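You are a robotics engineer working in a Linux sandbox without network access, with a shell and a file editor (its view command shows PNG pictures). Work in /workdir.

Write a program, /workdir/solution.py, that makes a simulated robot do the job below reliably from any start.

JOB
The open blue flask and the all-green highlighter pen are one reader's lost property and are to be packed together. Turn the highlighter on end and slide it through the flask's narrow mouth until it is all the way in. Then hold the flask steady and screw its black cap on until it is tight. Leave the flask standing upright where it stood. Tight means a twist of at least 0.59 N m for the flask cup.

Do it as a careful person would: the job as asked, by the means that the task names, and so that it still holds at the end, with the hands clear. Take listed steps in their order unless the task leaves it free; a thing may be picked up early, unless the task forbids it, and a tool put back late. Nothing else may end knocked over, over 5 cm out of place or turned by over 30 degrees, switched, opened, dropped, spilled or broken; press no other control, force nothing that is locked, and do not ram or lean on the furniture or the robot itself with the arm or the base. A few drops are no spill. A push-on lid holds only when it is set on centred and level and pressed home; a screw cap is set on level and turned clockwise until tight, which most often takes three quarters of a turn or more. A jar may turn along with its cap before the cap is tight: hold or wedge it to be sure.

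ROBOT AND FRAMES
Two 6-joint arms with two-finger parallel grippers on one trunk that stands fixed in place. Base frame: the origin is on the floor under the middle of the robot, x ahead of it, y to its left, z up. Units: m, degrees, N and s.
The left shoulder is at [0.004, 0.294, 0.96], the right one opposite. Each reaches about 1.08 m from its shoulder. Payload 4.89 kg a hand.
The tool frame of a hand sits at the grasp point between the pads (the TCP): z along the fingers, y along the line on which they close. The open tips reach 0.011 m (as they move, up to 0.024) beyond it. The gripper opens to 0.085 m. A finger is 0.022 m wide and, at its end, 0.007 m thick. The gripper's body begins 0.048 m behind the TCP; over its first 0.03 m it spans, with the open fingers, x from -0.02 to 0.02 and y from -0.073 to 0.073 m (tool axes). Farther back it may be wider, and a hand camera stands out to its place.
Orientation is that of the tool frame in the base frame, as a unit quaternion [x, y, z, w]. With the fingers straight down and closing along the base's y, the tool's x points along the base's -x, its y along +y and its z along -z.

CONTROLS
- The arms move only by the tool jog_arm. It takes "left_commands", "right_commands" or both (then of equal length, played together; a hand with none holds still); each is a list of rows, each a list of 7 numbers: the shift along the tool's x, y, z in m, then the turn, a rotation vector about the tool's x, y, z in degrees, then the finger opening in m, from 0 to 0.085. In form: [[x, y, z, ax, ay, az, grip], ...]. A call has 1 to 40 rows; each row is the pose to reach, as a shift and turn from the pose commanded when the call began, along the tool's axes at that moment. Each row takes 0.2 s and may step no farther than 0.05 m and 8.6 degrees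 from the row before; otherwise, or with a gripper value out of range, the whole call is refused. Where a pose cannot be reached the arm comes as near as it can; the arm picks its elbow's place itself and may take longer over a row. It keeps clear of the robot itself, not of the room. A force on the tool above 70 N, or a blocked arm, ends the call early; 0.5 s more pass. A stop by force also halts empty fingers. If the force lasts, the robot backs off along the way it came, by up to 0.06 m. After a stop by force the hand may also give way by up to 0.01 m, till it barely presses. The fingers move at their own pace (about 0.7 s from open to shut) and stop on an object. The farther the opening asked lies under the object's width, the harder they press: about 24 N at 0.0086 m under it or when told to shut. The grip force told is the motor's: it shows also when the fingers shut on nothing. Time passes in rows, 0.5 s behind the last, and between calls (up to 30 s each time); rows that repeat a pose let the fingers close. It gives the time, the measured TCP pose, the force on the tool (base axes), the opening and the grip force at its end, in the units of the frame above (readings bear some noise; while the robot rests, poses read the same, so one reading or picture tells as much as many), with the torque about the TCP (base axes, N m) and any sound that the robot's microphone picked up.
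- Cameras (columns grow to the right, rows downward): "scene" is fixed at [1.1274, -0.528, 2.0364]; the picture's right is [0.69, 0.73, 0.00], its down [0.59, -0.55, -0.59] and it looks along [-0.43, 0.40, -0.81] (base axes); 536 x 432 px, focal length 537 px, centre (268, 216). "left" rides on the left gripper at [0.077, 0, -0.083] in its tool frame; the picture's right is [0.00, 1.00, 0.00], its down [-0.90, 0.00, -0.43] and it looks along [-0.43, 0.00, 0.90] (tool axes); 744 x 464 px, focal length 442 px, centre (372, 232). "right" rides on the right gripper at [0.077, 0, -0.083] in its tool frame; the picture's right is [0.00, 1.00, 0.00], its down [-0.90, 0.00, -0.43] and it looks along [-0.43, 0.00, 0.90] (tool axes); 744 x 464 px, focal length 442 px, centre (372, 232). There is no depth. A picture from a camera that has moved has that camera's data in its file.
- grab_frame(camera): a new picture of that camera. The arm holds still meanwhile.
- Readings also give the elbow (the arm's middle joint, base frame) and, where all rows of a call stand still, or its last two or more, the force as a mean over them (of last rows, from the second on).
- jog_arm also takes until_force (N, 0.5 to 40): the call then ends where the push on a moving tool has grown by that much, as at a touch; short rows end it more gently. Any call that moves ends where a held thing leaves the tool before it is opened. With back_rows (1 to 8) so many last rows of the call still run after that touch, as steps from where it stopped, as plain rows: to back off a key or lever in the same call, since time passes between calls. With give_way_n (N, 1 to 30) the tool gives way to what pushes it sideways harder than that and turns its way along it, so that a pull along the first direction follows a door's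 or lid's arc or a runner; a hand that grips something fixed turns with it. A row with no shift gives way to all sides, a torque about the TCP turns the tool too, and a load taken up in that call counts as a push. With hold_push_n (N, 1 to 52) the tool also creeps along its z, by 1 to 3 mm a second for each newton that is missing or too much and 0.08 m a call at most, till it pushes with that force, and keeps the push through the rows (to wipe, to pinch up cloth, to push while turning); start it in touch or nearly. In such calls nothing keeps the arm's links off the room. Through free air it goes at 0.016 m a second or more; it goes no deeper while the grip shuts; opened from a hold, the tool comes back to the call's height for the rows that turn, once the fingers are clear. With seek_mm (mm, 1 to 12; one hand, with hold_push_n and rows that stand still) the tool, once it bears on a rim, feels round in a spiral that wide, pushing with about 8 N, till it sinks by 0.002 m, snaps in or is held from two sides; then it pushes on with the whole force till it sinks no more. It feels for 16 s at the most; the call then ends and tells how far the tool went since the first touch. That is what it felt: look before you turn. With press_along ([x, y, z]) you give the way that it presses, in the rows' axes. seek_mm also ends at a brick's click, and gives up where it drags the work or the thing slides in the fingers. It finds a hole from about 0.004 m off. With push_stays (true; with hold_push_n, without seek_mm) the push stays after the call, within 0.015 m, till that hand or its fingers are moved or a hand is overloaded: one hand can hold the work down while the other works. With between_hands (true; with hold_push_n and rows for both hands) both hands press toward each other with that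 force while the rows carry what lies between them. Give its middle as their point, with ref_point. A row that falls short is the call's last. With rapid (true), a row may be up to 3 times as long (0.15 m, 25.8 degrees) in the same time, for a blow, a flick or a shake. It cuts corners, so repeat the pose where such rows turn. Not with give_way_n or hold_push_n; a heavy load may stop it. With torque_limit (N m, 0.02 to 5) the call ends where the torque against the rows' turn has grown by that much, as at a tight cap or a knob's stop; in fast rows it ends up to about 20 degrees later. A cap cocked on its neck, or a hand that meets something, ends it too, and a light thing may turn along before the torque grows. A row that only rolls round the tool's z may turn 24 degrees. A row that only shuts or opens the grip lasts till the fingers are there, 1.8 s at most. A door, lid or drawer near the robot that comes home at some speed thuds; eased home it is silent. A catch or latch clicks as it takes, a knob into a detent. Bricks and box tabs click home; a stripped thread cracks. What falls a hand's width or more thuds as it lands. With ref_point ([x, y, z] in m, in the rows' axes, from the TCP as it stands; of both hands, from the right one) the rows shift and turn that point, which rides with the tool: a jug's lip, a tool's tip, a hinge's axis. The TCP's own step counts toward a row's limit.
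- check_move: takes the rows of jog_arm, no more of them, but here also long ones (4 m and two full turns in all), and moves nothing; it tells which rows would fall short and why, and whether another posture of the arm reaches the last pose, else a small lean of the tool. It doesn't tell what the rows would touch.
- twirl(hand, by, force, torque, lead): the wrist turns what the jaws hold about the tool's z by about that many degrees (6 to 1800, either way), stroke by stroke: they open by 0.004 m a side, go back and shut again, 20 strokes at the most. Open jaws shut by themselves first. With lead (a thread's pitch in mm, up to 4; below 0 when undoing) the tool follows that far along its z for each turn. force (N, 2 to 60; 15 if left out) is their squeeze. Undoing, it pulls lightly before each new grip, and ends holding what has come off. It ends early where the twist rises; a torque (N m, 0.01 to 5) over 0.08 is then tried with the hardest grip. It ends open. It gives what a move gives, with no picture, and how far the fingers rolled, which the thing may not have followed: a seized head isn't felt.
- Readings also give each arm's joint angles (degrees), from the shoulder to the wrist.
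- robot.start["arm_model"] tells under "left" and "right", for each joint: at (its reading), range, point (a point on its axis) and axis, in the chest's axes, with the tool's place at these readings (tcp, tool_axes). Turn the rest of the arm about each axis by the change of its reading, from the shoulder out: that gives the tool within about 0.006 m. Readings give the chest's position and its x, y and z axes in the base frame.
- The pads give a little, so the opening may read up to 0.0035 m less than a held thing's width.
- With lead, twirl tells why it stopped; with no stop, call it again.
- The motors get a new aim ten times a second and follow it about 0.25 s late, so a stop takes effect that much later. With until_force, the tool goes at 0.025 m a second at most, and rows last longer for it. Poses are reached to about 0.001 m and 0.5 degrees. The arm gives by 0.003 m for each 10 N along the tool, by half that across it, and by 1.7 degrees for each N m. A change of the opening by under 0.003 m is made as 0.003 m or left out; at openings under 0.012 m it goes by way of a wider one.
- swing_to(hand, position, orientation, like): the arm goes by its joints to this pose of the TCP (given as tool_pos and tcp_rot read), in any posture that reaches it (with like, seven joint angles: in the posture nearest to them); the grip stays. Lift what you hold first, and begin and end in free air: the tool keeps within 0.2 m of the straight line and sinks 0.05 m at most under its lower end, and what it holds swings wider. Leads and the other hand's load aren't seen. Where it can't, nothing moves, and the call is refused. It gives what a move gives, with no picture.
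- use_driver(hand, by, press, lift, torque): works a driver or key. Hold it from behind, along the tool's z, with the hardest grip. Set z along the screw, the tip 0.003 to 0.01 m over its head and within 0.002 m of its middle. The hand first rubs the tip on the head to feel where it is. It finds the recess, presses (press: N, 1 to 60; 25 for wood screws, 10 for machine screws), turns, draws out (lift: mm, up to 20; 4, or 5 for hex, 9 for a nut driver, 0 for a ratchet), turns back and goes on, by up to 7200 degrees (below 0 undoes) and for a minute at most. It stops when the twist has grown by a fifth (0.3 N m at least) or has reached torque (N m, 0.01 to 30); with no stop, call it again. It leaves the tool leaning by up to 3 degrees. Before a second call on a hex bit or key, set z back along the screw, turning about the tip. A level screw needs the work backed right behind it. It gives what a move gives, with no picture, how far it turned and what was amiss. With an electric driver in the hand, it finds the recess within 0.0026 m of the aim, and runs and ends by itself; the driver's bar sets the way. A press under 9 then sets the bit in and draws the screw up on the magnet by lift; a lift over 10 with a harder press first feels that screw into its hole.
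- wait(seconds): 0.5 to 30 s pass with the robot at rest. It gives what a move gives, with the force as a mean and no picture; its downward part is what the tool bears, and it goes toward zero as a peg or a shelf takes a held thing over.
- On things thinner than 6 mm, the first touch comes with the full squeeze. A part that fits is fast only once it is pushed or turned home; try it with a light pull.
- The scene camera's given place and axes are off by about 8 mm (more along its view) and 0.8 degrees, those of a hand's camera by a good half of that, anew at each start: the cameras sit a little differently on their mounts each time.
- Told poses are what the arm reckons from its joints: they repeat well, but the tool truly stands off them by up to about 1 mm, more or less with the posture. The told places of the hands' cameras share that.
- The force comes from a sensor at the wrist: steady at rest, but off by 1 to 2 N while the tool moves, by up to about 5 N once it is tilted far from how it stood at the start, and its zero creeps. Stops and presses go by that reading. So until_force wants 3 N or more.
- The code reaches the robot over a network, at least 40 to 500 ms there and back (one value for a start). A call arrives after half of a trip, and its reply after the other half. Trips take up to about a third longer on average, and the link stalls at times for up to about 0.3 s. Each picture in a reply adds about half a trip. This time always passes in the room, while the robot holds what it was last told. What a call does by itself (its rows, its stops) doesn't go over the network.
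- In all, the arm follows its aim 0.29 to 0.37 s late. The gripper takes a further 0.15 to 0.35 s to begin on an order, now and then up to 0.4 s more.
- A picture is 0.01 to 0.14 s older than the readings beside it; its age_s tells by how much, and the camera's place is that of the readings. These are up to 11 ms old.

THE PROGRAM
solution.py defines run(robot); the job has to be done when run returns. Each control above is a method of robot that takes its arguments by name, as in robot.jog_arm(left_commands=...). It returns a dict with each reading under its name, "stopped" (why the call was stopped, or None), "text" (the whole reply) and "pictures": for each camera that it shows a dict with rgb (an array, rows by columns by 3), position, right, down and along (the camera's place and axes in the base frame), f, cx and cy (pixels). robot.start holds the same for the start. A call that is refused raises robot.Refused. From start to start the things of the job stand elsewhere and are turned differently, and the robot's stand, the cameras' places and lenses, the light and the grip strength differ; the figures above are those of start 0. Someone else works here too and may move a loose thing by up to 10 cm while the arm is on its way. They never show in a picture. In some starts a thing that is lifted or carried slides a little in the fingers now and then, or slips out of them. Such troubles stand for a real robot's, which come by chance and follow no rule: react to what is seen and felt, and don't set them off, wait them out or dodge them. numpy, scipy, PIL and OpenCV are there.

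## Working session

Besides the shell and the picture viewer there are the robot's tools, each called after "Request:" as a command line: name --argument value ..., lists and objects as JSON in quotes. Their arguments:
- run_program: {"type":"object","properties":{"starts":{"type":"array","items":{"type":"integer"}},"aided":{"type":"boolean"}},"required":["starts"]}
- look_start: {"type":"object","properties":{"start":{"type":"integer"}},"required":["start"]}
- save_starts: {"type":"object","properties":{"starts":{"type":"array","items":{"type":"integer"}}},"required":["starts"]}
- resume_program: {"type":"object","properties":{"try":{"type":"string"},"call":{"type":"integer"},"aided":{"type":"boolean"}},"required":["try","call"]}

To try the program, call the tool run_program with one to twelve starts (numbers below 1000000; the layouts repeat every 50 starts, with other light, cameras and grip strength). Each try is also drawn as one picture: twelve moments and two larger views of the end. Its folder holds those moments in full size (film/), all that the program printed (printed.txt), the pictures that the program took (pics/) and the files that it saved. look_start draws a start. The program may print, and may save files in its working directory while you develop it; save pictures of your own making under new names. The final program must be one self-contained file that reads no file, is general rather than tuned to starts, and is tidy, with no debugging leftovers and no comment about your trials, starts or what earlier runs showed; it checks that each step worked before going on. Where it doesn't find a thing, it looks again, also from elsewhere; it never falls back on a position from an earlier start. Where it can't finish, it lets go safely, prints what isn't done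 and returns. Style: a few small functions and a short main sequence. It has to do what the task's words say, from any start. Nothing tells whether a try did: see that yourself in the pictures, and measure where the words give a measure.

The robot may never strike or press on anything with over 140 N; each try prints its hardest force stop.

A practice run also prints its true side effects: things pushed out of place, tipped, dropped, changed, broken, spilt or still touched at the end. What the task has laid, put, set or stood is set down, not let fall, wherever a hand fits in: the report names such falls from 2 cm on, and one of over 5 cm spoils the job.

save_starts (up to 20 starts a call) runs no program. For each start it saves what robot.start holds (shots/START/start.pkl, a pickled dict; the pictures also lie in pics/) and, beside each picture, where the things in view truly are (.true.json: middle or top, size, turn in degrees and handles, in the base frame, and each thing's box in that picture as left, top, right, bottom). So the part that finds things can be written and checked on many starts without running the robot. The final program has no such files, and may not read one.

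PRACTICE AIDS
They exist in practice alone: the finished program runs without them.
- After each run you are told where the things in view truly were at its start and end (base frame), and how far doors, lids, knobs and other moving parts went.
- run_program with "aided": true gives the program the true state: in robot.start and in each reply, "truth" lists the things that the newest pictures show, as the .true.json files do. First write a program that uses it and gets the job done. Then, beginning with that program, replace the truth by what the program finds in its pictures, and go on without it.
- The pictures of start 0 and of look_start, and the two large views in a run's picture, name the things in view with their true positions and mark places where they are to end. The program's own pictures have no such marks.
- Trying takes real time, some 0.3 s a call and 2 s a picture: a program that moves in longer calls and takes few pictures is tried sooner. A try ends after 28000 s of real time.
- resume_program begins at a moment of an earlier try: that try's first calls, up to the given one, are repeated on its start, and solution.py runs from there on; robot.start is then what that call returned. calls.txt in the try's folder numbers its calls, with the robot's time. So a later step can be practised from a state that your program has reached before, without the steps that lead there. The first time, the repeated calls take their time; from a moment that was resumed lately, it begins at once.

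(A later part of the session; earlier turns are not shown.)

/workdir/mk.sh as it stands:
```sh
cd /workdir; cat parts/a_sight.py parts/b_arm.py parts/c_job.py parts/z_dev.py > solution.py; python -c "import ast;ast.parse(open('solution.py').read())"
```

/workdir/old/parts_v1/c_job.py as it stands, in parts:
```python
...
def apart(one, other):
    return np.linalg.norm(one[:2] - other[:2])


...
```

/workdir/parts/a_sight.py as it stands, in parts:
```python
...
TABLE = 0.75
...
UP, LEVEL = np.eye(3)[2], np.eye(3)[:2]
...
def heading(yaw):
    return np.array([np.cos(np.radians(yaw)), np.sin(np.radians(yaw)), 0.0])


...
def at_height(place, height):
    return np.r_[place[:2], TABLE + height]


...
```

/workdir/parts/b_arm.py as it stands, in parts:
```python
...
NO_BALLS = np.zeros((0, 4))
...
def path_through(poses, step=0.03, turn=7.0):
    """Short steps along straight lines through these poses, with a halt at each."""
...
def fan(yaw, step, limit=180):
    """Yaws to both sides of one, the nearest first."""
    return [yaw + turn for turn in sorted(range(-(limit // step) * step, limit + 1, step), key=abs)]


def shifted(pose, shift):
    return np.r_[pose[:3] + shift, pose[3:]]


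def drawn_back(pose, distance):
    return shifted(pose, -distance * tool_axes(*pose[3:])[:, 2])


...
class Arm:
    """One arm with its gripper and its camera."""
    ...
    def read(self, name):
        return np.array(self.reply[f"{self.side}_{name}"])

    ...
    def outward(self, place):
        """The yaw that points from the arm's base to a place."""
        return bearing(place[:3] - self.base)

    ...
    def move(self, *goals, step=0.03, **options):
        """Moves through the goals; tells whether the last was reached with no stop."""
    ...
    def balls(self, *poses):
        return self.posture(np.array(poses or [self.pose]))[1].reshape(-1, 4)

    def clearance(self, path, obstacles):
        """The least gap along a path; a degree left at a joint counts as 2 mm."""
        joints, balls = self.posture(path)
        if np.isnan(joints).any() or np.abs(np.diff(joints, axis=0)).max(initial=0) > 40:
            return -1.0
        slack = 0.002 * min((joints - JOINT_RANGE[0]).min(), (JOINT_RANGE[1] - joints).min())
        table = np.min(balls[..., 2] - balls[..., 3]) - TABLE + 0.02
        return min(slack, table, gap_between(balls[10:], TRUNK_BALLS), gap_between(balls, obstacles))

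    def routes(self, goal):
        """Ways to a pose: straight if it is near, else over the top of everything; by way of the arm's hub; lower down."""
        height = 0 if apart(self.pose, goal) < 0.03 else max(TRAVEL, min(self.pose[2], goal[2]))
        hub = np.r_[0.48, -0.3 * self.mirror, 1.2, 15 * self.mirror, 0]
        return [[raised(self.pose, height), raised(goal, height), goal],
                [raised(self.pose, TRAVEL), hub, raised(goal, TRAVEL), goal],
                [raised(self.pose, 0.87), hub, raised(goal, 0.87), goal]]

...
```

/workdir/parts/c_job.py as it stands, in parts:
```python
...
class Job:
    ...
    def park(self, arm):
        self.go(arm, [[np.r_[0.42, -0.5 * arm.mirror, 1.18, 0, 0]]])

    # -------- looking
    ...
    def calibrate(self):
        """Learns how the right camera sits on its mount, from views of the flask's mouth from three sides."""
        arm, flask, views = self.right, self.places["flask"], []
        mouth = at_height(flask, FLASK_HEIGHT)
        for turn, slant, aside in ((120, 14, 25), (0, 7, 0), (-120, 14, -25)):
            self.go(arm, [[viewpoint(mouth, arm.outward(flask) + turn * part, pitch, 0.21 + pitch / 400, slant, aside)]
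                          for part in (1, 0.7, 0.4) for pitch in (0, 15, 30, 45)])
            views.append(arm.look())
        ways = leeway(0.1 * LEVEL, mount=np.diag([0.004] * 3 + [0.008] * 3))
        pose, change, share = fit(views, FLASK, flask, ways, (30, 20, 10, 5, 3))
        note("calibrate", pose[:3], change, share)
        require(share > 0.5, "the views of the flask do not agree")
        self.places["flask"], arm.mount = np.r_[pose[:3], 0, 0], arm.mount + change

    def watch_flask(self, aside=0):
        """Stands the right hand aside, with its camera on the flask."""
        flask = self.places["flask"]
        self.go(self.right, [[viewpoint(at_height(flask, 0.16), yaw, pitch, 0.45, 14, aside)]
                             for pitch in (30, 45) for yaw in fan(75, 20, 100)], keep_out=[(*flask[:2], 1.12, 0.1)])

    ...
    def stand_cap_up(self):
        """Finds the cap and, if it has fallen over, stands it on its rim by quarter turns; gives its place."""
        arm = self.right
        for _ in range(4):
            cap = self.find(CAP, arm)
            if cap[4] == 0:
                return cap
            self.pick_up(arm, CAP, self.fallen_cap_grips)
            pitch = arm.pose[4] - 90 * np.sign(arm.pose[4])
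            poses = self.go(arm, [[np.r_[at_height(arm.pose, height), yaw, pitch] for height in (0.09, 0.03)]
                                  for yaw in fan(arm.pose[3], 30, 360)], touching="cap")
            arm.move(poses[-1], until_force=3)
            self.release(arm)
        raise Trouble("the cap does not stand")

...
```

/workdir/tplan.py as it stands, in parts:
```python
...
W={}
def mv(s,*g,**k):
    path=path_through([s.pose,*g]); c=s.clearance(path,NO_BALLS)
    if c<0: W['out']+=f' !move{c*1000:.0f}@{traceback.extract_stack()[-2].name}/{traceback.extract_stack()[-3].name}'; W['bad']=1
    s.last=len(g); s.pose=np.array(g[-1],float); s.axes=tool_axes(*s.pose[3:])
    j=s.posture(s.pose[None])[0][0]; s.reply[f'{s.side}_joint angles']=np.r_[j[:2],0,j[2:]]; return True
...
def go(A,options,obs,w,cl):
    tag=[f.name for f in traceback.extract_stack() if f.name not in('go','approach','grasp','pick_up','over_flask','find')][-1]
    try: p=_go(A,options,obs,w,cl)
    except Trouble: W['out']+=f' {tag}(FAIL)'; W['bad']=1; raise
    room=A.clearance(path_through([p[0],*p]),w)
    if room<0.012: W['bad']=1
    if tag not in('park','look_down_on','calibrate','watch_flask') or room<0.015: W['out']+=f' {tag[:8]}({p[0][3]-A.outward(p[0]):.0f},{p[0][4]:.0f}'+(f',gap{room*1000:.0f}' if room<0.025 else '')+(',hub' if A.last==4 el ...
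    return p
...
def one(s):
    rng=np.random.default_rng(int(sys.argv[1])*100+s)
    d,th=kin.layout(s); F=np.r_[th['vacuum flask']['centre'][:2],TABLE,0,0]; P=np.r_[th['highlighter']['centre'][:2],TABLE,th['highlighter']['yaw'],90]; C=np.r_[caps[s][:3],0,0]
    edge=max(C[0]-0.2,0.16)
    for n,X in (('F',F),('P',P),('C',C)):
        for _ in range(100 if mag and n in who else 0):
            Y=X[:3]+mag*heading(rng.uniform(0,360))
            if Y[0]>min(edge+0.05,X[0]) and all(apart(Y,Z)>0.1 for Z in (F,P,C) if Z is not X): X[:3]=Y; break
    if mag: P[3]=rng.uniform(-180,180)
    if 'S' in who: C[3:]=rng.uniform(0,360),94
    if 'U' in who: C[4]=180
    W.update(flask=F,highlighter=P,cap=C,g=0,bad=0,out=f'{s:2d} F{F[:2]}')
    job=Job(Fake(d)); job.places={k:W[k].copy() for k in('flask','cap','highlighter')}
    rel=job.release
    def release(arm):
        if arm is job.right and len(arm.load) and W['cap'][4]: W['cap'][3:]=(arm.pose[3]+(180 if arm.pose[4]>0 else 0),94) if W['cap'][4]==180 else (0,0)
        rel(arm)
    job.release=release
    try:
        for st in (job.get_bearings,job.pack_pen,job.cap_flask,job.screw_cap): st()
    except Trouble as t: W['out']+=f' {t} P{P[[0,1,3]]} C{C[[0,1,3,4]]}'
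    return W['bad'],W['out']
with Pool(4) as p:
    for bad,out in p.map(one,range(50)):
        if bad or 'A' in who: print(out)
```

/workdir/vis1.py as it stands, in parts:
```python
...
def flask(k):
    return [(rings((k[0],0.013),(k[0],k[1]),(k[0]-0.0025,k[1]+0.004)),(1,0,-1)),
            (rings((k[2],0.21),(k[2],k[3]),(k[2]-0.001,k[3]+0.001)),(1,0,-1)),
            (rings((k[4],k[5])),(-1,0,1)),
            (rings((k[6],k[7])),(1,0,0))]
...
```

```bash
cd /workdir; python - <<'E'
s=open('parts/c_job.py').read()
a='''        self.go(arm, [[np.r_[0.42, -0.5 * arm.mirror, 1.18, 0, 0]]])
'''
b='''        """Takes a hand aside, well away from the flask."""
        spots = [np.r_[0.42, -0.5 * arm.mirror, 1.18, 0, 0], np.r_[0.3, -0.78 * arm.mirror, 1.18, -50 * arm.mirror, 0]]
        self.go(arm, [[pose] for pose in spots if apart(pose, self.places.get("flask", UP)) > 0.3] or [spots[1:]][0:1])
'''
b='''        """Takes a hand aside, and farther out if the flask stands on its side."""
        near, far = np.r_[0.42, -0.5 * arm.mirror, 1.18, 0, 0], np.r_[0.3, -0.78 * arm.mirror, 1.18, -50 * arm.mirror, 0]
        crowded = "flask" in self.places and apart(near, self.places["flask"]) < 0.3
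        self.go(arm, [[far], [near]] if crowded else [[near], [far]])
'''
assert a in s; open('parts/c_job.py','w').write(s.replace(a,b))
s=open('tplan.py').read()
s=s.replace("c=s.clearance(path,NO_BALLS)\n","c=s.clearance(path,W['arms'][s.side=='left'].balls())\n").replace("    rel=job.release","    W['arms']=[job.left,job.right]; rel=job.release")
open('tplan.py','w').write(s)
E
export OMP_NUM_THREADS=1; python tplan.py 0 0; echo; python tplan.py 1 0.1 PC; echo; python tplan.py 2 0.1 PCS; echo;  python tplan.py 3 0.1 CU
```

```text
37 F[0.43 0.32] look_int(-120,-15) calibrate(FAIL) the right hand finds no clear way P[ 0.4   0.56 47.  ] C[ 0.32 -0.23  0.    0.  ]

 7 F[ 0.4  -0.19] look_int(-0,0) pack_pen(58,-20) slide_pe(0,70) look_int(-0,0) hold_flask(FAIL) the left hand finds no clear way P[0.29 0.01 0.99] C[ 0.27 -0.34  0.    0.  ]
15 F[ 0.38 -0.01] look_int(-0,0) pack_pen(74,-20) slide_pe(0,70) look_int(-0,0) hold_fla(-53,70) cap_flas(-0,-20,gap1) set_cap_(-111,-20,gap18)
34 F[ 0.35 -0.02] look_int(0,0) pack_pen(1,-20) slide_pe(-0,70) look_int(0,0) hold_fla(-53,70) cap_flas(0,-20,gap11) set_cap_(-111,-20,gap18)
37 F[0.43 0.32] look_int(-120,-15) calibrate(FAIL) the right hand finds no clear way P[  0.47   0.49 -26.3 ] C[ 0.31 -0.13  0.    0.  ]
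39 F[0.31 0.04] look_int(0,0) pack_pen(37,-40) slide_pe(-16,50) look_int(0,0) hold_fla(-71,70) cap_flas(0,-20,gap10) set_cap_(-133,-20,gap18)
48 F[ 0.42 -0.22] look_int(0,0) pack_pen(-32,-20) slide_pe(-0,70) look_int(0,0) hold_fla(-0,70) cap_flas(0,-20,gap2) set_cap_(-51,-20,gap18)

 0 F[ 0.73 -0.1 ] look_int(0,0) pack_pen(21,-20) slide_pe(0,70) look_int(0,0) stand_ca(-118,40) stand_ca(-114,-50,gap6) hold_fla(0,70) cap_flas(-0,0) set_cap_(-37,0,gap18)
 1 F[ 0.3  -0.03] look_int(0,0) pack_pen(33,-20) slide_pe(16,70) look_int(0,0) stand_cap_up(FAIL) the right hand finds no clear way P[ 0.33  0.19 -4.2 ] C[  0.23  -0.27 213.11  94.  ]
 2 F[ 0.35 -0.07] look_int(-0,0) pack_pen(73,-20) slide_pe(0,70) look_int(-0,0) stand_cap_up(FAIL) the right hand finds no clear way P[  0.36   0.63 113.67] C[  0.28  -0.2  247.5   94.  ]
 3 F[ 0.38 -0.08] look_int(0,0) pack_pen(49,-20) slide_pe(0,70) look_int(0,0) stand_ca(-146,25) stand_ca(-114,-65,gap4) hold_fla(18,70) cap_flas(-0,-10) set_cap_(-53,-10,gap18)
 4 F[ 0.33 -0.15] look_int(0,0) pack_pen(43,-40) slide_pe(0,50) look_int(0,0) stand_ca(-118,25,gap13) stand_ca(-115,-65,gap5) hold_fla(0,70) cap_flas(0,-10) set_cap_(-70,-10,gap18)
 5 F[ 0.41 -0.34] look_int(0,0) pack_pen(-45,-20) slide_pe(0,70) look_int(0,0) stand_ca(22,-50) stand_ca(-61,40,gap5) cap_flas(0,0) hold_fla(-0,70) set_cap_(-35,0,gap18)
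 6 F[ 0.31 -0.11] look_int(0,0) pack_pen(-22,-20) slide_pe(0,70) look_int(0,0) stand_cap_up(FAIL) the right hand finds no clear way P[  0.41   0.57 178.95] C[  0.24  -0.19 115.87  94.  ]
 7 F[ 0.4  -0.19] look_int(-0,0) pack_pen(-1,-20) slide_pe(0,70) look_int(-0,0) stand_cap_up(FAIL) the right hand finds no clear way P[  0.33   0.19 138.2 ] C[  0.27  -0.35 207.16  94.  ]
 8 F[ 0.73 -0.11] look_int(0,0) pack_pen(78,-20) slide_pe(0,70) look_int(0,0) stand_ca(-153,-50) stand_ca(-158,40,gap4) hold_fla(0,70) cap_flas(0,0) set_cap_(-37,0,gap18)
 9 F[ 0.36 -0.2 ] look_int(0,0) pack_pen(46,-20) slide_pe(0,70) look_int(0,0) stand_ca(-3,-50) !move-10@reach/go stand_ca(116,40,gap3) hold_fla(0,70) cap_flas(-0,-20,gap13) set_cap_(-50,-20,gap18)
10 F[ 0.47 -0.06] look_int(0,0) pack_pen(3,-20) slide_pe(0,70) look_int(0,0) stand_ca(-123,-50) stand_ca(-134,40,gap6) hold_fla(0,70) cap_flas(-0,0) set_cap_(-55,0,gap18)
11 F[ 0.27 -0.04] look_int(-0,0) pack_pen(115,-20) slide_pe(-31,70) look_int(-0,0) stand_cap_up(FAIL) the right hand finds no clear way P[   0.38    0.12 -104.5 ] C[  0.29  -0.22 231.44  94.  ]
12 F[ 0.62 -0.05] look_int(0,0) pack_pen(24,-20) slide_pe(-0,70) look_int(0,0) stand_ca(-107,-50,gap23) stand_ca(-124,40,gap4) cap_flas(-0,0) hold_fla(0,70) set_cap_(-37,0,gap18)
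13 F[ 0.72 -0.15] look_int(0,0) pack_pen(-20,-20) slide_pe(0,70) look_int(0,0) stand_ca(134,-50) stand_ca(140,40,gap6) park(FAIL) the right hand finds no clear way P[  0.73   0.26 -34.38] C[ 0.79 -0.39  0.    0.  ]
14 F[ 0.29 -0.12] look_int(-0,0) pack_pen(-16,-20) slide_pe(0,70) look_int(-0,0) stand_ca(-39,25,gap15) stand_ca(-37,-65,gap5) cap_flas(-0,0) hold_fla(18,70) set_cap_(-72,0,gap18)
15 F[ 0.38 -0.01] look_int(-0,0) pack_pen(41,-20) slide_pe(0,70) look_int(-0,0) stand_ca(-54,-50) stand_ca(-69,40,gap6) hold_fla(-53,70) cap_flas(0,0) set_cap_(-114,0,gap18)
16 F[ 0.27 -0.09] look_int(-0,0) pack_pen(-5,-20) slide_pe(0,70) look_int(-0,0) stand_cap_up(FAIL) the right hand finds no clear way P[  0.39   0.05 -53.47] C[  0.35  -0.35 214.49  94.  ]
17 F[ 0.82 -0.14] look_int(-149,0,gap15) pack_pen(-82,-20) slide_pe(-0,70) look_int(-149,0,gap15) stand_ca(-107,-50) stand_ca(-116,40,gap6) hold_fla(0,70) cap_flas(0,15) set_cap_(-19,15,gap18)
18 F[ 0.4  -0.23] look_int(0,0) pack_pen(-50,-20) slide_pe(0,70) look_int(0,0) stand_cap_up(FAIL) the right hand finds no clear way P[  0.44   0.29 107.63] C[  0.24  -0.41 229.42  94.  ]
19 F[ 0.42 -0.14] look_int(0,0) pack_pen(9,-20) slide_pe(0,70) look_int(0,0) stand_ca(-112,25) stand_ca(-109,-65,gap5) hold_fla(0,70) cap_flas(-0,0) set_cap_(-54,0,gap18)
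20 F[ 0.22 -0.09] look_int(0,0) pack_pen(-32,-20) slide_pe(0,70) look_int(0,0) stand_ca(-51,-50) stand_ca(-35,40,gap5) !move-21@release/release !move-17@reach/go cap_flas(0,0) hold_fla(-53,70) set_cap_(-134,0,gap18)
21 F[ 0.37 -0.14] look_int(0,0) pack_pen(26,-20) slide_pe(0,70) look_int(0,0) stand_cap_up(FAIL) the right hand finds no clear way P[  0.25   0.05 144.93] C[  0.35  -0.25 241.44  94.  ]
22 F[0.28 0.03] look_int(0,0) pack_pen(61,-40) slide_pe(-16,50) look_int(0,0) stand_ca(-39,-50) stand_ca(-84,40,gap6) hold_fla(-71,70) cap_flas(-0,-10) set_cap_(-157,-10,gap18)
23 F[ 0.38 -0.07] look_int(0,0) pack_pen(-76,-20) slide_pe(-0,70) look_int(0,0) !move-1@reach/go stand_ca(52,-50,gap4) stand_ca(105,40,gap5) hold_fla(18,70) cap_flas(0,-20,gap24) set_cap_(-52,-20,gap18)
24 F[ 0.32 -0.15] look_int(0,0) pack_pen(41,-40) slide_pe(0,50) look_int(0,0) stand_ca(-73,-50,gap24) stand_ca(-188,40,gap4) hold_fla(0,70) cap_flas(0,-20) set_cap_(-68,-20,gap18)
25 F[ 0.66 -0.23] look_int(0,0) pack_pen(-29,-20) slide_pe(-0,70) look_int(0,0) stand_ca(-33,40) stand_ca(-31,-50,gap6) hold_fla(-0,70) cap_flas(-0,0) set_cap_(-37,0,gap18)
26 F[ 0.77 -0.28] look_int(0,0) pack_pen(-5,-20) slide_pe(-0,70) look_int(0,0) stand_ca(130,25) stand_ca(129,-65,gap6) hold_fla(-0,70) cap_flas(0,0) set_cap_(-19,0,gap18)
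27 F[ 0.43 -0.21] look_int(0,0) pack_pen(-14,-20) slide_pe(0,70) look_int(0,0) stand_ca(-104,40,gap14) stand_ca(-92,-50,gap6) cap_flas(17,-20) hold_fla(0,70) set_cap_(-51,-20,gap18)
28 F[ 0.71 -0.16] look_int(-0,0) pack_pen(11,-20) slide_pe(0,70) look_int(-0,0) stand_cap_up(FAIL) the right hand finds no clear way P[0.67 0.3  0.3 ] C[  0.67  -0.32 101.83  94.  ]
29 F[ 0.42 -0.27] look_int(0,0) pack_pen(51,-20) slide_pe(0,70) look_int(0,0) stand_ca(-91,25) stand_ca(2,-65,gap7) cap_flas(0,0) hold_fla(0,70) set_cap_(-53,0,gap18)
30 F[ 0.42 -0.04] look_int(0,0) pack_pen(-17,-20) slide_pe(0,70) look_int(0,0) stand_ca(-34,-50) stand_ca(-109,40,gap3) hold_fla(18,70) cap_flas(0,-20) set_cap_(-53,-20,gap18)
31 F[ 0.58 -0.11] look_int(0,0) pack_pen(-12,-20) slide_pe(0,70) look_int(0,0) stand_ca(-4,40,gap18) stand_ca(-34,-50,gap5) cap_flas(21,10) hold_fla(-0,70) set_cap_(-38,10,gap18)
32 F[ 0.74 -0.15] look_int(0,0) pack_pen(-68,-20) slide_pe(0,70) look_int(0,0) stand_ca(122,-50) stand_ca(132,40,gap6) hold_fla(0,70) cap_flas(-0,0) set_cap_(-37,0,gap18)
33 F[ 0.36 -0.04] look_int(0,0) pack_pen(35,-20) slide_pe(0,70) look_int(0,0) stand_cap_up(FAIL) the right hand finds no clear way P[   0.41    0.43 -139.98] C[  0.23  -0.28 158.81  94.  ]
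34 F[ 0.35 -0.02] look_int(0,0) pack_pen(-77,-20) slide_pe(0,70) look_int(0,0) stand_ca(50,-50,gap21) !move-10@reach/go stand_ca(-195,40,gap4) hold_fla(-53,70) cap_flas(0,-20,gap17) set_cap_(-111,-20,gap18)
35 F[ 0.85 -0.05] look_int(151,-30) pack_pen(-138,-20) slide_pe(0,70) look_int(151,-30) stand_cap_up(FAIL) the right hand finds no clear way P[   0.85    0.37 -143.97] C[  0.92  -0.27 322.11  94.  ]
36 F[ 0.31 -0.18] look_int(0,0) pack_pen(-55,-20) slide_pe(0,70) look_int(0,0) stand_ca(-50,25,gap15) stand_ca(-48,-65,gap7) hold_fla(0,70) cap_flas(-0,0) set_cap_(-71,0,gap18)
37 F[0.43 0.32] look_int(-120,-15) calibrate(FAIL) the right hand finds no clear way P[   0.3     0.58 -105.31] C[  0.41  -0.18 284.47  94.  ]
38 F[0.76 0.01] look_int(-120,-15,hub) pack_pen(-12,-20) slide_pe(0,70) look_int(-120,-15,hub) stand_ca(-144,-50) stand_ca(-149,40,gap6) park(FAIL) the right hand finds no clear way P[  0.73   0.37 163.1 ] C[ 0.78 -0.39  0.    0.  ]
39 F[0.31 0.04] look_int(0,0) pack_pen(77,-20) slide_pe(-47,70) look_int(0,0) stand_ca(-81,40,gap23) stand_ca(-72,-50,gap6) hold_fla(-71,70) cap_flas(0,0) set_cap_(-136,0,gap18)
40 F[ 0.66 -0.12] look_int(0,0) pack_pen(-82,-20) slide_pe(-0,70) look_int(0,0) stand_ca(143,-50) stand_ca(148,40,gap5) !move-1000@release/release park(FAIL) the right hand finds no clear way P[  0.65   0.33 -93.84] C[ 0.82 -0.39  0.    0.  ]
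41 F[ 0.47 -0.12] look_int(0,0) pack_pen(-27,-20) slide_pe(0,70) look_int(0,0) stand_ca(-110,40) stand_ca(-103,-50,gap4) hold_fla(0,70) cap_flas(0,0) set_cap_(-55,0,gap18)
42 F[ 0.34 -0.19] look_int(0,0) pack_pen(-6,-20) slide_pe(0,70) look_int(0,0) stand_ca(32,-50) stand_ca(73,40,gap6) hold_fla(0,70) cap_flas(0,-10) set_cap_(-69,-10,gap18)
43 F[ 0.4  -0.04] look_int(0,0) pack_pen(-4,-20) slide_pe(0,70) look_int(0,0) stand_ca(-21,-50) stand_ca(-57,40,gap5) hold_fla(-35,70) cap_flas(0,-10) set_cap_(-92,-10,gap18)
44 F[ 0.77 -0.26] look_int(0,0) pack_pen(-56,-20) slide_pe(0,70) look_int(0,0) stand_ca(-120,-50) stand_ca(-99,40,gap6) cap_flas(0,0) hold_fla(0,70) set_cap_(-19,0,gap18)
45 F[0.77 0.08] look_int(122,-30,hub) pack_pen(44,-20) slide_pe(0,70) look_int(122,-30,hub) stand_ca(-152,25) stand_ca(-151,-65,gap7) hold_fla(0,70) cap_flas(0,15) set_cap_(0,15,gap18)
46 F[ 0.26 -0.21] look_int(0,0) pack_pen(-45,-20) slide_pe(-0,70) look_int(0,0) stand_ca(-68,-50) stand_ca(-117,40,gap3) hold_fla(0,70) cap_flas(-0,-10) set_cap_(-67,-10,gap18)
47 F[ 0.42 -0.08] look_int(0,0) pack_pen(80,-20) slide_pe(0,70) look_int(0,0) stand_cap_up(FAIL) the right hand finds no clear way P[ 0.3   0.14 35.69] C[  0.31  -0.38 207.15  94.  ]
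48 F[ 0.42 -0.22] look_int(0,0) pack_pen(68,-20) slide_pe(0,70) look_int(0,0) stand_ca(-52,-50) stand_ca(-103,40,gap3) hold_fla(-0,70) cap_flas(0,-20) set_cap_(-51,-20,gap18)
49 F[ 0.4  -0.02] look_int(0,0) pack_pen(-7,-20) slide_pe(-0,70) look_int(0,0) stand_ca(-8,-50) stand_ca(-40,40,gap4) hold_fla(-52,70) cap_flas(0,0) set_cap_(-115,0,gap18)

 0 F[ 0.73 -0.1 ] look_int(0,0) pack_pen(23,-20) slide_pe(0,70) look_int(0,0) stand_ca(-78,-50) stand_ca(-87,40,gap5) stand_ca(-92,40) stand_ca(-88,-50,gap3) hold_fla(0,70) cap_flas(0,0) set_cap_(-37,0,gap18)
 1 F[ 0.3  -0.03] look_int(0,0) pack_pen(-50,-20) slide_pe(16,70) look_int(0,0) stand_ca(-38,-50) stand_ca(-82,40,gap5) !move-6@release/release !move-6@reach/go stand_ca(-86,25,gap17) stand_ca(-82,-65,gap6) hold_fla(-53,70) cap_flas(0,-10) set_cap_(-134,-10,gap18)
 2 F[ 0.35 -0.07] look_int(-0,0) pack_pen(50,-20) slide_pe(0,70) look_int(-0,0) stand_ca(-11,-50) stand_ca(-75,40,gap5) stand_ca(-84,40,gap23) stand_ca(-75,-50,gap6) hold_fla(-35,70) cap_flas(0,-10) set_cap_(-91,-10,gap18)
 3 F[ 0.38 -0.08] look_int(0,0) pack_pen(-21,-20) slide_pe(0,70) look_int(0,0) stand_ca(-80,-50) stand_ca(-99,40,gap5) stand_cap_up(FAIL) the right hand finds no clear way P[  0.42   0.37 -29.94] C[  0.33  -0.2  120.    94.  ]
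 4 F[ 0.33 -0.15] look_int(0,0) pack_pen(-28,-20) slide_pe(0,70) look_int(0,0) stand_ca(-46,-50) !move-1@reach/go stand_ca(-129,40,gap5) stand_ca(-140,40,gap13) !move-2@reach/go stand_ca(-100,-50,gap3) hold_fla(0,70) cap_flas(-17,-20,gap19) set_cap_(-68,-20,gap18)
 5 F[ 0.41 -0.34] look_int(0,0) pack_pen(71,-20) slide_pe(0,70) look_int(0,0) stand_ca(-71,-50,gap22) !move-1@reach/go stand_ca(113,40,gap5) stand_ca(-47,-50,gap6) stand_ca(113,40,gap5) cap_flas(-19,-10,gap6) hold_fla(-0,70) set_cap_(-34,-10,gap18)
 6 F[ 0.31 -0.11] look_int(0,0) pack_pen(65,-20) slide_pe(0,70) look_int(0,0) stand_ca(-24,-50) stand_ca(-30,40,gap5) !move-0@release/release stand_ca(-32,25,gap12) stand_ca(-31,-65,gap4) cap_flas(-20,0) hold_fla(18,70) set_cap_(-72,0,gap18)
 7 F[ 0.4  -0.19] look_int(-0,0) pack_pen(-65,-20) slide_pe(0,70) look_int(-0,0) stand_ca(1,-50) stand_ca(92,40,gap5) stand_ca(-63,-50) stand_ca(-88,40,gap3) hold_flask(FAIL) the left hand finds no clear way P[ 0.35  0.09 62.52] C[ 0.3  -0.43  0.    0.  ]
 8 F[ 0.73 -0.11] look_int(0,0) pack_pen(20,-20) slide_pe(0,70) look_int(0,0) stand_ca(56,-50) stand_ca(65,40,gap5) stand_ca(-104,-50) stand_ca(-115,40,gap5) hold_fla(0,70) cap_flas(-0,0) set_cap_(-37,0,gap18)
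 9 F[ 0.36 -0.2 ] look_int(0,0) pack_pen(-3,-20) slide_pe(0,70) look_int(0,0) stand_ca(-37,-50) stand_ca(43,40,gap5) stand_ca(45,25,gap21) stand_ca(13,-65,gap6) cap_flas(63,10) hold_fla(0,70) set_cap_(-55,10,gap18)
10 F[ 0.47 -0.06] look_int(0,0) pack_pen(6,-20) slide_pe(0,70) look_int(0,0) stand_ca(-5,-50) stand_ca(-7,40,gap5) !move-35@release/release !move-31@reach/go stand_ca(-7,25,gap23) stand_ca(-7,-65,gap4) hold_fla(0,70) cap_flas(-0,0) set_cap_(-55,0,gap18)
11 F[ 0.27 -0.04] look_int(-0,0) pack_pen(58,-20) slide_pe(-31,70) look_int(-0,0) stand_ca(-24,-50) stand_ca(-31,40,gap5) stand_ca(-32,25) stand_ca(-31,-65,gap4) hold_fla(-53,70) cap_flas(0,0) set_cap_(-135,0,gap18)
12 F[ 0.62 -0.05] look_int(0,0) pack_pen(-27,-20) slide_pe(-0,70) look_int(0,0) stand_ca(-26,-50) stand_ca(-98,40,gap5) stand_ca(-110,40,gap20) stand_ca(-99,-50,gap6) hold_fla(0,70) cap_flas(0,-20) set_cap_(-36,-20,gap18)
13 F[ 0.72 -0.15] look_int(0,0) pack_pen(173,-20) slide_pe(0,70) look_int(0,0) stand_ca(-85,-50) stand_ca(-124,40,gap5) stand_ca(-126,25) stand_ca(-124,-65,gap6) hold_fla(0,70) cap_flas(-0,0) set_cap_(-37,0,gap18)
14 F[ 0.29 -0.12] look_int(-0,0) pack_pen(-65,-20) slide_pe(0,70) look_int(-0,0) stand_ca(-13,-50) stand_ca(-16,40,gap5) !move-27@release/release !move-24@reach/go stand_ca(-17,25,gap23) stand_ca(-17,-65,gap4) hold_fla(18,70) cap_flas(0,0) set_cap_(-72,0,gap18)
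15 F[ 0.38 -0.01] look_int(-0,0) pack_pen(7,-20) slide_pe(0,70) look_int(-0,0) stand_ca(4,-50) stand_ca(-84,40,gap5) stand_ca(72,-50,gap19) stand_ca(96,40,gap3) hold_fla(-53,70) cap_flas(0,-20) set_cap_(-111,-20,gap18)
16 F[ 0.27 -0.09] look_int(-0,0) pack_pen(68,-20) slide_pe(0,70) look_int(-0,0) stand_ca(-18,-50) stand_ca(-22,40,gap5) stand_ca(-24,25) stand_ca(-23,-65,gap4) hold_fla(-52,70) cap_flas(0,0) set_cap_(-134,0,gap18)
17 F[ 0.82 -0.14] look_int(-149,0,gap15) pack_pen(77,-20) slide_pe(0,70) look_int(-149,0,gap15) stand_ca(-110,-50) stand_ca(-118,40,gap5) stand_ca(-120,25) stand_ca(-118,-65,gap6) hold_fla(0,70) cap_flas(0,15) set_cap_(-19,15,gap18)
18 F[ 0.4  -0.23] look_int(0,0) pack_pen(-57,-20) slide_pe(0,70) look_int(0,0) stand_ca(-6,-50) stand_ca(53,40,gap5) stand_ca(-110,-50,gap14) stand_ca(-157,40,gap5) hold_fla(0,70) cap_flas(0,0) set_cap_(-53,0,gap18)
19 F[ 0.42 -0.14] look_int(0,0) pack_pen(-73,-20) slide_pe(0,70) look_int(0,0) stand_ca(-9,-50) stand_ca(-41,40,gap5) stand_ca(-44,25,gap24) stand_ca(-42,-65,gap6) hold_fla(0,70) cap_flas(0,0) set_cap_(-54,0,gap18)
20 F[ 0.22 -0.09] look_int(0,0) pack_pen(60,-20) slide_pe(0,70) look_int(0,0) stand_ca(-5,-50) stand_ca(-67,40,gap5) stand_ca(-76,40,gap10) stand_ca(-67,-50,gap6) hold_fla(-53,70) cap_flas(-0,-10) set_cap_(-155,-10,gap18)
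21 F[ 0.37 -0.14] look_int(0,0) pack_pen(20,-20) slide_pe(0,70) look_int(0,0) stand_ca(2,-50) stand_ca(93,40,gap5) stand_ca(-62,-50) stand_ca(-86,40,gap3) hold_fla(0,70) cap_flas(0,-20) set_cap_(-69,-20,gap18)
22 F[0.28 0.03] look_int(0,0) pack_pen(1,-20) slide_pe(-47,70) look_int(0,0) stand_ca(-30,-50) stand_ca(-69,40,gap5) stand_ca(-78,40,gap25) stand_ca(-70,-50,gap6) hold_fla(-71,70) cap_flas(0,0) set_cap_(-158,0,gap18)
23 F[ 0.38 -0.07] look_int(0,0) pack_pen(-23,-20) slide_pe(-0,70) look_int(0,0) stand_ca(-26,-50) stand_ca(-66,40,gap5) stand_ca(-76,40,gap10) stand_ca(-66,-50,gap6) hold_fla(18,70) cap_flas(0,-10) set_cap_(-53,-10,gap18)
24 F[ 0.32 -0.15] look_int(0,0) pack_pen(51,-20) slide_pe(0,70) look_int(0,0) stand_ca(-17,-50) stand_ca(-85,40,gap5) stand_ca(-97,40,gap7) stand_ca(-86,-50,gap6) hold_fla(0,70) cap_flas(-18,-20) set_cap_(-68,-20,gap18)
25 F[ 0.66 -0.23] look_int(0,0) pack_pen(-37,-20) slide_pe(-0,70) look_int(0,0) stand_ca(-55,-50) stand_ca(-64,40,gap5) stand_ca(-66,25,gap20) stand_ca(-65,-65,gap6) hold_fla(-0,70) cap_flas(0,0) set_cap_(-37,0,gap18)
26 F[ 0.77 -0.28] look_int(0,0) pack_pen(13,-20) slide_pe(-0,70) look_int(0,0) stand_ca(-113,-50) stand_ca(-0,40,gap5) stand_ca(-0,25) stand_ca(-90,-65,gap4) hold_fla(-0,70) cap_flas(0,0) set_cap_(-19,0,gap18)
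27 F[ 0.43 -0.21] look_int(0,0) pack_pen(-41,-20) slide_pe(0,70) look_int(0,0) stand_ca(1,-50) !move-5@reach/go stand_ca(-179,40,gap5) stand_ca(1,-50) !move-4@reach/go stand_ca(121,40,gap3) hold_fla(0,70) cap_flas(0,-20,gap17) set_cap_(-51,-20,gap18)
28 F[ 0.71 -0.16] look_int(-0,0) pack_pen(-36,-20) slide_pe(0,70) look_int(-0,0) stand_ca(-114,-50) stand_ca(-122,40,gap5) !move-1000@release/release park(FAIL) the right hand finds no clear way P[  0.72   0.38 -41.29] C[ 0.85 -0.39 60.   94.  ]
29 F[ 0.42 -0.27] look_int(0,0) pack_pen(-75,-20) slide_pe(0,70) look_int(0,0) stand_ca(12,-50) stand_ca(45,40,gap5) stand_ca(48,25,gap7) stand_ca(46,-65,gap4) cap_flas(-0,0) hold_fla(0,70) set_cap_(-53,0,gap18)
30 F[ 0.42 -0.04] look_int(0,0) pack_pen(-9,-20) slide_pe(0,70) look_int(0,0) stand_ca(-20,-50) stand_ca(-25,40,gap5) !move-27@release/release !move-24@reach/go stand_ca(-27,25,gap19) stand_ca(-26,-65,gap4) hold_fla(18,70) cap_flas(0,0) set_cap_(-55,0,gap18)
31 F[ 0.58 -0.11] look_int(0,0) pack_pen(-39,-20) slide_pe(0,70) look_int(0,0) stand_ca(-47,-50) stand_ca(-57,40,gap5) stand_ca(108,-50) stand_ca(122,40,gap5) cap_flas(0,0) hold_fla(-0,70) set_cap_(-37,0,gap18)
32 F[ 0.74 -0.15] look_int(0,0) pack_pen(-80,-20) slide_pe(0,70) look_int(0,0) stand_ca(-89,-50) stand_ca(-158,40,gap5) !move-1000@release/release park(FAIL) the right hand finds no clear way P[ 0.64  0.41 94.93] C[ 0.78 -0.32 30.   94.  ]
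33 F[ 0.36 -0.04] look_int(0,0) pack_pen(-46,-20) slide_pe(0,70) look_int(0,0) stand_ca(-16,-50) stand_ca(-51,40,gap5) stand_ca(110,-65,gap22) stand_ca(128,25,gap5) hold_fla(-53,70) cap_flas(0,0) set_cap_(-114,0,gap18)
34 F[ 0.35 -0.02] look_int(0,0) pack_pen(-52,-20) slide_pe(0,70) look_int(0,0) stand_ca(-21,-50) !move-3@reach/go stand_ca(-152,40,gap5) stand_ca(-158,40) !move-2@reach/go stand_ca(-63,-50,gap6) hold_fla(-53,70) cap_flas(0,-20,gap18) set_cap_(-111,-20,gap18)
35 F[ 0.85 -0.05] look_int(151,-30) pack_pen(175,-20,gap24) slide_pe(0,70) look_int(151,-30) stand_ca(-97,-50) stand_ca(-76,40,gap5) stand_ca(95,-50) stand_ca(104,40,gap5) hold_fla(0,70) cap_flas(-0,15) set_cap_(-19,15,gap18)
36 F[ 0.31 -0.18] look_int(0,0) pack_pen(-31,-20) slide_pe(0,70) look_int(0,0) stand_ca(-10,-50) stand_ca(47,40,gap5) stand_ca(49,25,gap17) stand_ca(47,-65,gap6) hold_fla(0,70) cap_flas(-0,0) set_cap_(-71,0,gap18)
37 F[0.43 0.32] look_int(-120,-15) calibrate(FAIL) the right hand finds no clear way P[  0.4    0.56 -75.16] C[  0.42  -0.21   0.   180.  ]
38 F[0.76 0.01] look_int(-120,-15,hub) pack_pen(171,-20) slide_pe(0,70) look_int(-120,-15,hub) stand_ca(-81,-50) stand_ca(-91,40,gap5) stand_ca(79,-50) stand_ca(89,40,gap3) hold_fla(-0,70) cap_flas(-0,15) set_cap_(-39,15,gap18)
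39 F[0.31 0.04] look_int(0,0) pack_pen(-24,-20) slide_pe(-47,70) look_int(0,0) stand_ca(-31,-50) stand_ca(-72,40,gap5) stand_ca(-82,40,gap16) stand_ca(-73,-50,gap6) hold_fla(-71,70) cap_flas(0,-10) set_cap_(-134,-10,gap18)
40 F[ 0.66 -0.12] look_int(0,0) pack_pen(22,-20) slide_pe(-0,70) look_int(0,0) stand_ca(-76,-50) stand_ca(-85,40,gap5) stand_ca(-89,40) stand_ca(-85,-50,gap3) hold_fla(-0,70) cap_flas(0,0) set_cap_(-37,0,gap18)
41 F[ 0.47 -0.12] look_int(0,0) pack_pen(10,-20) slide_pe(0,70) look_int(0,0) stand_ca(-7,-50) stand_ca(-39,40,gap5) stand_ca(-42,25,gap21) stand_ca(-40,-65,gap6) hold_fla(0,70) cap_flas(0,0) set_cap_(-55,0,gap18)
42 F[ 0.34 -0.19] look_int(0,0) pack_pen(23,-20) slide_pe(0,70) look_int(0,0) stand_ca(-4,-50) stand_ca(-157,40,gap5,hub) stand_ca(-163,40) stand_ca(-67,-50,gap6,hub) hold_fla(0,70) cap_flas(0,-20,gap0) set_cap_(-68,-20,gap18)
43 F[ 0.4  -0.04] look_int(0,0) pack_pen(72,-20) slide_pe(0,70) look_int(0,0) stand_ca(4,-50) stand_ca(65,40,gap5) stand_ca(-88,-65,gap21) stand_ca(-114,25,gap5) hold_fla(-35,70) cap_flas(0,-10) set_cap_(-92,-10,gap18)
44 F[ 0.77 -0.26] look_int(0,0) pack_pen(-26,-20) slide_pe(0,70) look_int(0,0) stand_ca(-74,-50) stand_ca(-83,40,gap5) stand_ca(-85,25) stand_ca(-84,-65,gap4) hold_fla(0,70) cap_flas(0,0) set_cap_(-19,0,gap18)
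45 F[0.77 0.08] look_int(122,-30,hub) pack_pen(150,-20) slide_pe(0,70) look_int(122,-30,hub) stand_ca(-84,-50) stand_ca(-93,40,gap5) stand_ca(77,-50) stand_ca(86,40,gap3) hold_fla(0,70) cap_flas(-0,15) set_cap_(0,15,gap18)
46 F[ 0.26 -0.21] look_int(0,0) pack_pen(-74,-20) slide_pe(-0,70) look_int(0,0) stand_ca(-27,-50) stand_ca(-125,40,gap5) stand_ca(43,-50,gap16) stand_ca(55,40,gap3) cap_flas(125,20,gap25) hold_fla(0,70) set_cap_(-76,20,gap18)
47 F[ 0.42 -0.08] look_int(0,0) pack_pen(70,-20) slide_pe(0,70) look_int(0,0) stand_ca(-58,-50) stand_ca(-75,40,gap5) stand_ca(-84,40,gap22) stand_ca(-75,-50,gap6) cap_flas(0,0) hold_fla(0,70) set_cap_(-55,0,gap18)
48 F[ 0.42 -0.22] look_int(0,0) pack_pen(4,-20) slide_pe(0,70) look_int(0,0) stand_ca(4,-50) !move-8@reach/go stand_ca(96,40,gap5) stand_ca(-54,-65) !move-9@reach/go stand_ca(126,25,gap1) hold_fla(-0,70) cap_flas(-0,-20,gap15) set_cap_(-51,-20,gap18)
49 F[ 0.4  -0.02] look_int(0,0) pack_pen(38,-20) slide_pe(0,70) look_int(0,0) stand_ca(-39,-50) stand_ca(-82,40,gap5) !move-12@release/release !move-9@reach/go stand_ca(-87,25,gap23) stand_ca(-83,-65,gap6) hold_fla(-52,70) cap_flas(0,-10) set_cap_(-113,-10,gap18)
```

```bash
cd /workdir; python - <<'E'
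s=open('parts/c_job.py').read()
def rep(a,b):
    global s
    assert s.count(a)==1,a
    s=s.replace(a,b)
rep('''arm.outward(flask) + turn * part, pitch, 0.21 + pitch / 400, slant, aside)]
                          for part in (1, 0.7, 0.4) for pitch in (0, 15, 30, 45)])''','''arm.outward(flask) + turn * part, pitch, 0.21 + abs(pitch) / 400, slant, aside)]
                          for part in (1, 0.7, 0.4, 0) for pitch in (0, 15, -15, 30, -30, 45)])''')
rep('''            poses = self.go(arm, [[np.r_[at_height(arm.pose, height), yaw, pitch] for height in (0.09, 0.03)]
                                  for yaw in fan(arm.pose[3], 30, 360)], touching="cap")
            arm.move(poses[-1], until_force=3)''','''            downs = [np.r_[at_height(arm.pose, 0.03), yaw, pitch] for yaw in fan(arm.pose[3], 30, 360)]
            poses = self.go(arm, [[shifted(down, 0.06 * UP), down, drawn_back(down, 0.07)] for down in downs], touching="cap")
            arm.move(poses[1], until_force=3)''')
open('parts/c_job.py','w').write(s)
s=open('parts/b_arm.py').read()
rep('''        table = np.min(balls[..., 2] - balls[..., 3]) - TABLE + 0.02''','''        table = np.min((balls[..., 2] - balls[..., 3])[:len(balls) - len(self.load)]) - TABLE + 0.02''')
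open('parts/b_arm.py','w').write(s)
s=open('tplan.py').read()
s=s.replace("if room<0.012: W['bad']=1","if room<0.012 and 'G' in who: W['bad']=1").replace("        if bad or 'A' in who: print(out)","        if bad or 'A' in who: print(out[:17],out[17:][-170:])")
s=s.replace("map(one,range(50))","map(one,[int(a) for a in sys.argv[4:]] or range(50))")
open('tplan.py','w').write(s)
E
export OMP_NUM_THREADS=1; python tplan.py 0 0 A 37 35 45 17; python - <<'E'
import sys; sys.argv=['x','1','0.1','PC','7']
src=open('/workdir/tplan.py').read().split('with Pool')[0]
exec(src)
_g=Arm.go
def dbg(A,options,obs,w,cl):
    try: return _g(A,options,obs,w,cl)
    except Trouble:
        print(A.pose,W['arms'][1].pose)
        for p in options[:8]: print(p[0],A.clearance(path_through([p[0],*p]),w),A.clearance(path_through([p[0],*p]),NO_BALLS),[round(A.clearance(path_through([A.pose,*r])[2:],obs),3) for r in A.routes(p[0])])
        raise
Arm.go=dbg
print(one(7))
E
```

```text
37 F[0.43 0.32] l ook_int(-120,-15) calibrat(-7,15,gap11) pack_pen(22,-20) slide_pe(-32,70) look_int(-120,-15) hold_fla(-73,70) cap_flas(105,15) set_cap_(-78,15,gap18)
35 F[ 0.85 -0.05]  look_int(151,-30) pack_pen(-27,-20) slide_pe(0,70) look_int(151,-30) hold_fla(0,70) cap_flas(0,15) set_cap_(-19,15,gap18)
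45 F[0.77 0.08] l ook_int(122,-30,hub) pack_pen(51,-20) slide_pe(0,70) look_int(122,-30,hub) hold_fla(0,70) cap_flas(0,15) set_cap_(0,15,gap18)
17 F[ 0.82 -0.14]  look_int(-149,0,gap15) pack_pen(35,-20) slide_pe(-0,70) look_int(-149,0,gap15) hold_fla(0,70) cap_flas(-0,15) set_cap_(-19,15,gap18)
[0.42 0.5  1.18 0.   0.  ] [  0.32   0.05   1.17 -25.    30.  ]
[  0.36  -0.11   0.91 -60.87  70.  ] -0.038967029530116305 0.06257064583641704 [np.float64(-0.064), np.float64(-0.061), np.float64(-0.019)]
[  0.38  -0.11   0.91 -75.87  70.  ] -0.03878254524809199 0.06543188101960226 [np.float64(-0.049), np.float64(-0.057), np.float64(-0.008)]
[  0.34  -0.13   0.91 -45.87  70.  ] -0.011453064776894062 0.0543840113189564 [np.float64(-0.052), np.float64(-0.062), np.float64(-0.044)]
[  0.4   -0.1    0.91 -90.87  70.  ] -0.026732567802757227 0.04957372462872887 [np.float64(-0.019), np.float64(-0.0), np.float64(0.011)]
[  0.32  -0.15   0.91 -30.87  70.  ] -0.04782317693973696 -0.004772279595023979 [np.float64(-0.042), np.float64(-0.081), np.float64(-0.072)]
[   0.43   -0.11    0.91 -105.87   70.  ] -0.017720651667520577 0.03124815782457138 [np.float64(-0.006), np.float64(0.009), np.float64(0.014)]
[  0.31  -0.17   0.91 -15.87  70.  ] -0.05137722993775302 -0.022143099567850627 [np.float64(-0.051), np.float64(-0.08), np.float64(-0.058)]
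[   0.45   -0.12    0.91 -120.87   70.  ] -0.008711681435343295 0.030101959458167366 [np.float64(0.012), np.float64(0.012), np.float64(0.013)]
(1, ' 7 F[ 0.4  -0.19] dbg(-13,0) dbg(-0,0) dbg(-0,0) dbg(111,0) dbg(0,0) dbg(-111,0) dbg(13,0) dbg(-0,0) dbg(58,-20) dbg(69,30) dbg(0,70) dbg(-13,0) dbg(-0,0) dbg(-0,0) dbg(-0,0) dbg(-86,30) dbg(FAIL) the left hand finds no clear way P[0.29 0.01 0.99] C[ 0.27 -0.34  0.    0.  ]')
```

```bash
cd /workdir; python - <<'E'
s=open('parts/c_job.py').read()
def rep(a,b):
    global s
    assert s.count(a)==1,a
    s=s.replace(a,b)
rep('''        """Stands the right hand aside, with its camera on the flask."""
        flask = self.places["flask"]
''','''        """Stands the right hand clear of the left hand's way to the flask, with its camera on the flask."""
        flask = self.places["flask"]
        left_way = [(*at_height(flask, 0.37) - back * heading(self.left.outward(flask)), 0.1) for back in (0, 0.12, 0.24)]
''')
rep('''for yaw in fan(75, 20, 100)], keep_out=[(*flask[:2], 1.12, 0.1)])''','''for yaw in fan(90, 15, 90)], keep_out=left_way)''')
open('parts/c_job.py','w').write(s)
E
export OMP_NUM_THREADS=1; python tplan.py 0 0 G; echo;  python tplan.py 1 0.1 PC; echo; python tplan.py 2 0.1 PC; echo; python tplan.py 3 0.1 FPC | cut -c1-20,120-; sh mk.sh
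```

```text
37 F[0.43 0.32] l -58,15,gap1) !move-2@set_cap_on/cap_flask !move-2@ease_off/set_cap_on !move-3@reach/regrip_cap !move-4@reach/regrip_cap !move-2@<lambda>/<genexpr> !move-4@release/release

37 F[0.43 0.32] l -58,15,gap1) !move-2@set_cap_on/cap_flask !move-2@ease_off/set_cap_on !move-3@reach/regrip_cap !move-4@reach/regrip_cap !move-2@<lambda>/<genexpr> !move-4@release/release

37 F[0.43 0.32] l -58,15,gap1) !move-2@set_cap_on/cap_flask !move-2@ease_off/set_cap_on !move-3@reach/regrip_cap !move-4@reach/regrip_cap !move-2@<lambda>/<genexpr> !move-4@release/release

13 F[ 0.67 -0.06]  l39  0.    0.  ]
17 F[ 0.92 -0.18] slfinds no clear way P[  0.72   0.45 111.2 ] C[ 0.82 -0.41  0.    0.  ]
22 F[0.24 0.12] l k_cap_(-158,0,gap2) !move-4@reach/regrip_cap !move-2@<lambda>/<genexpr>
37 F[0.53 0.34] l _pfinds no clear way P[  0.38   0.66 150.23] C[ 0.34 -0.33  0.    0.  ]
39 F[0.28 0.14] l ooinds no clear way P[  0.44   0.32 128.37] C[ 0.4  -0.35  0.    0.  ]
```

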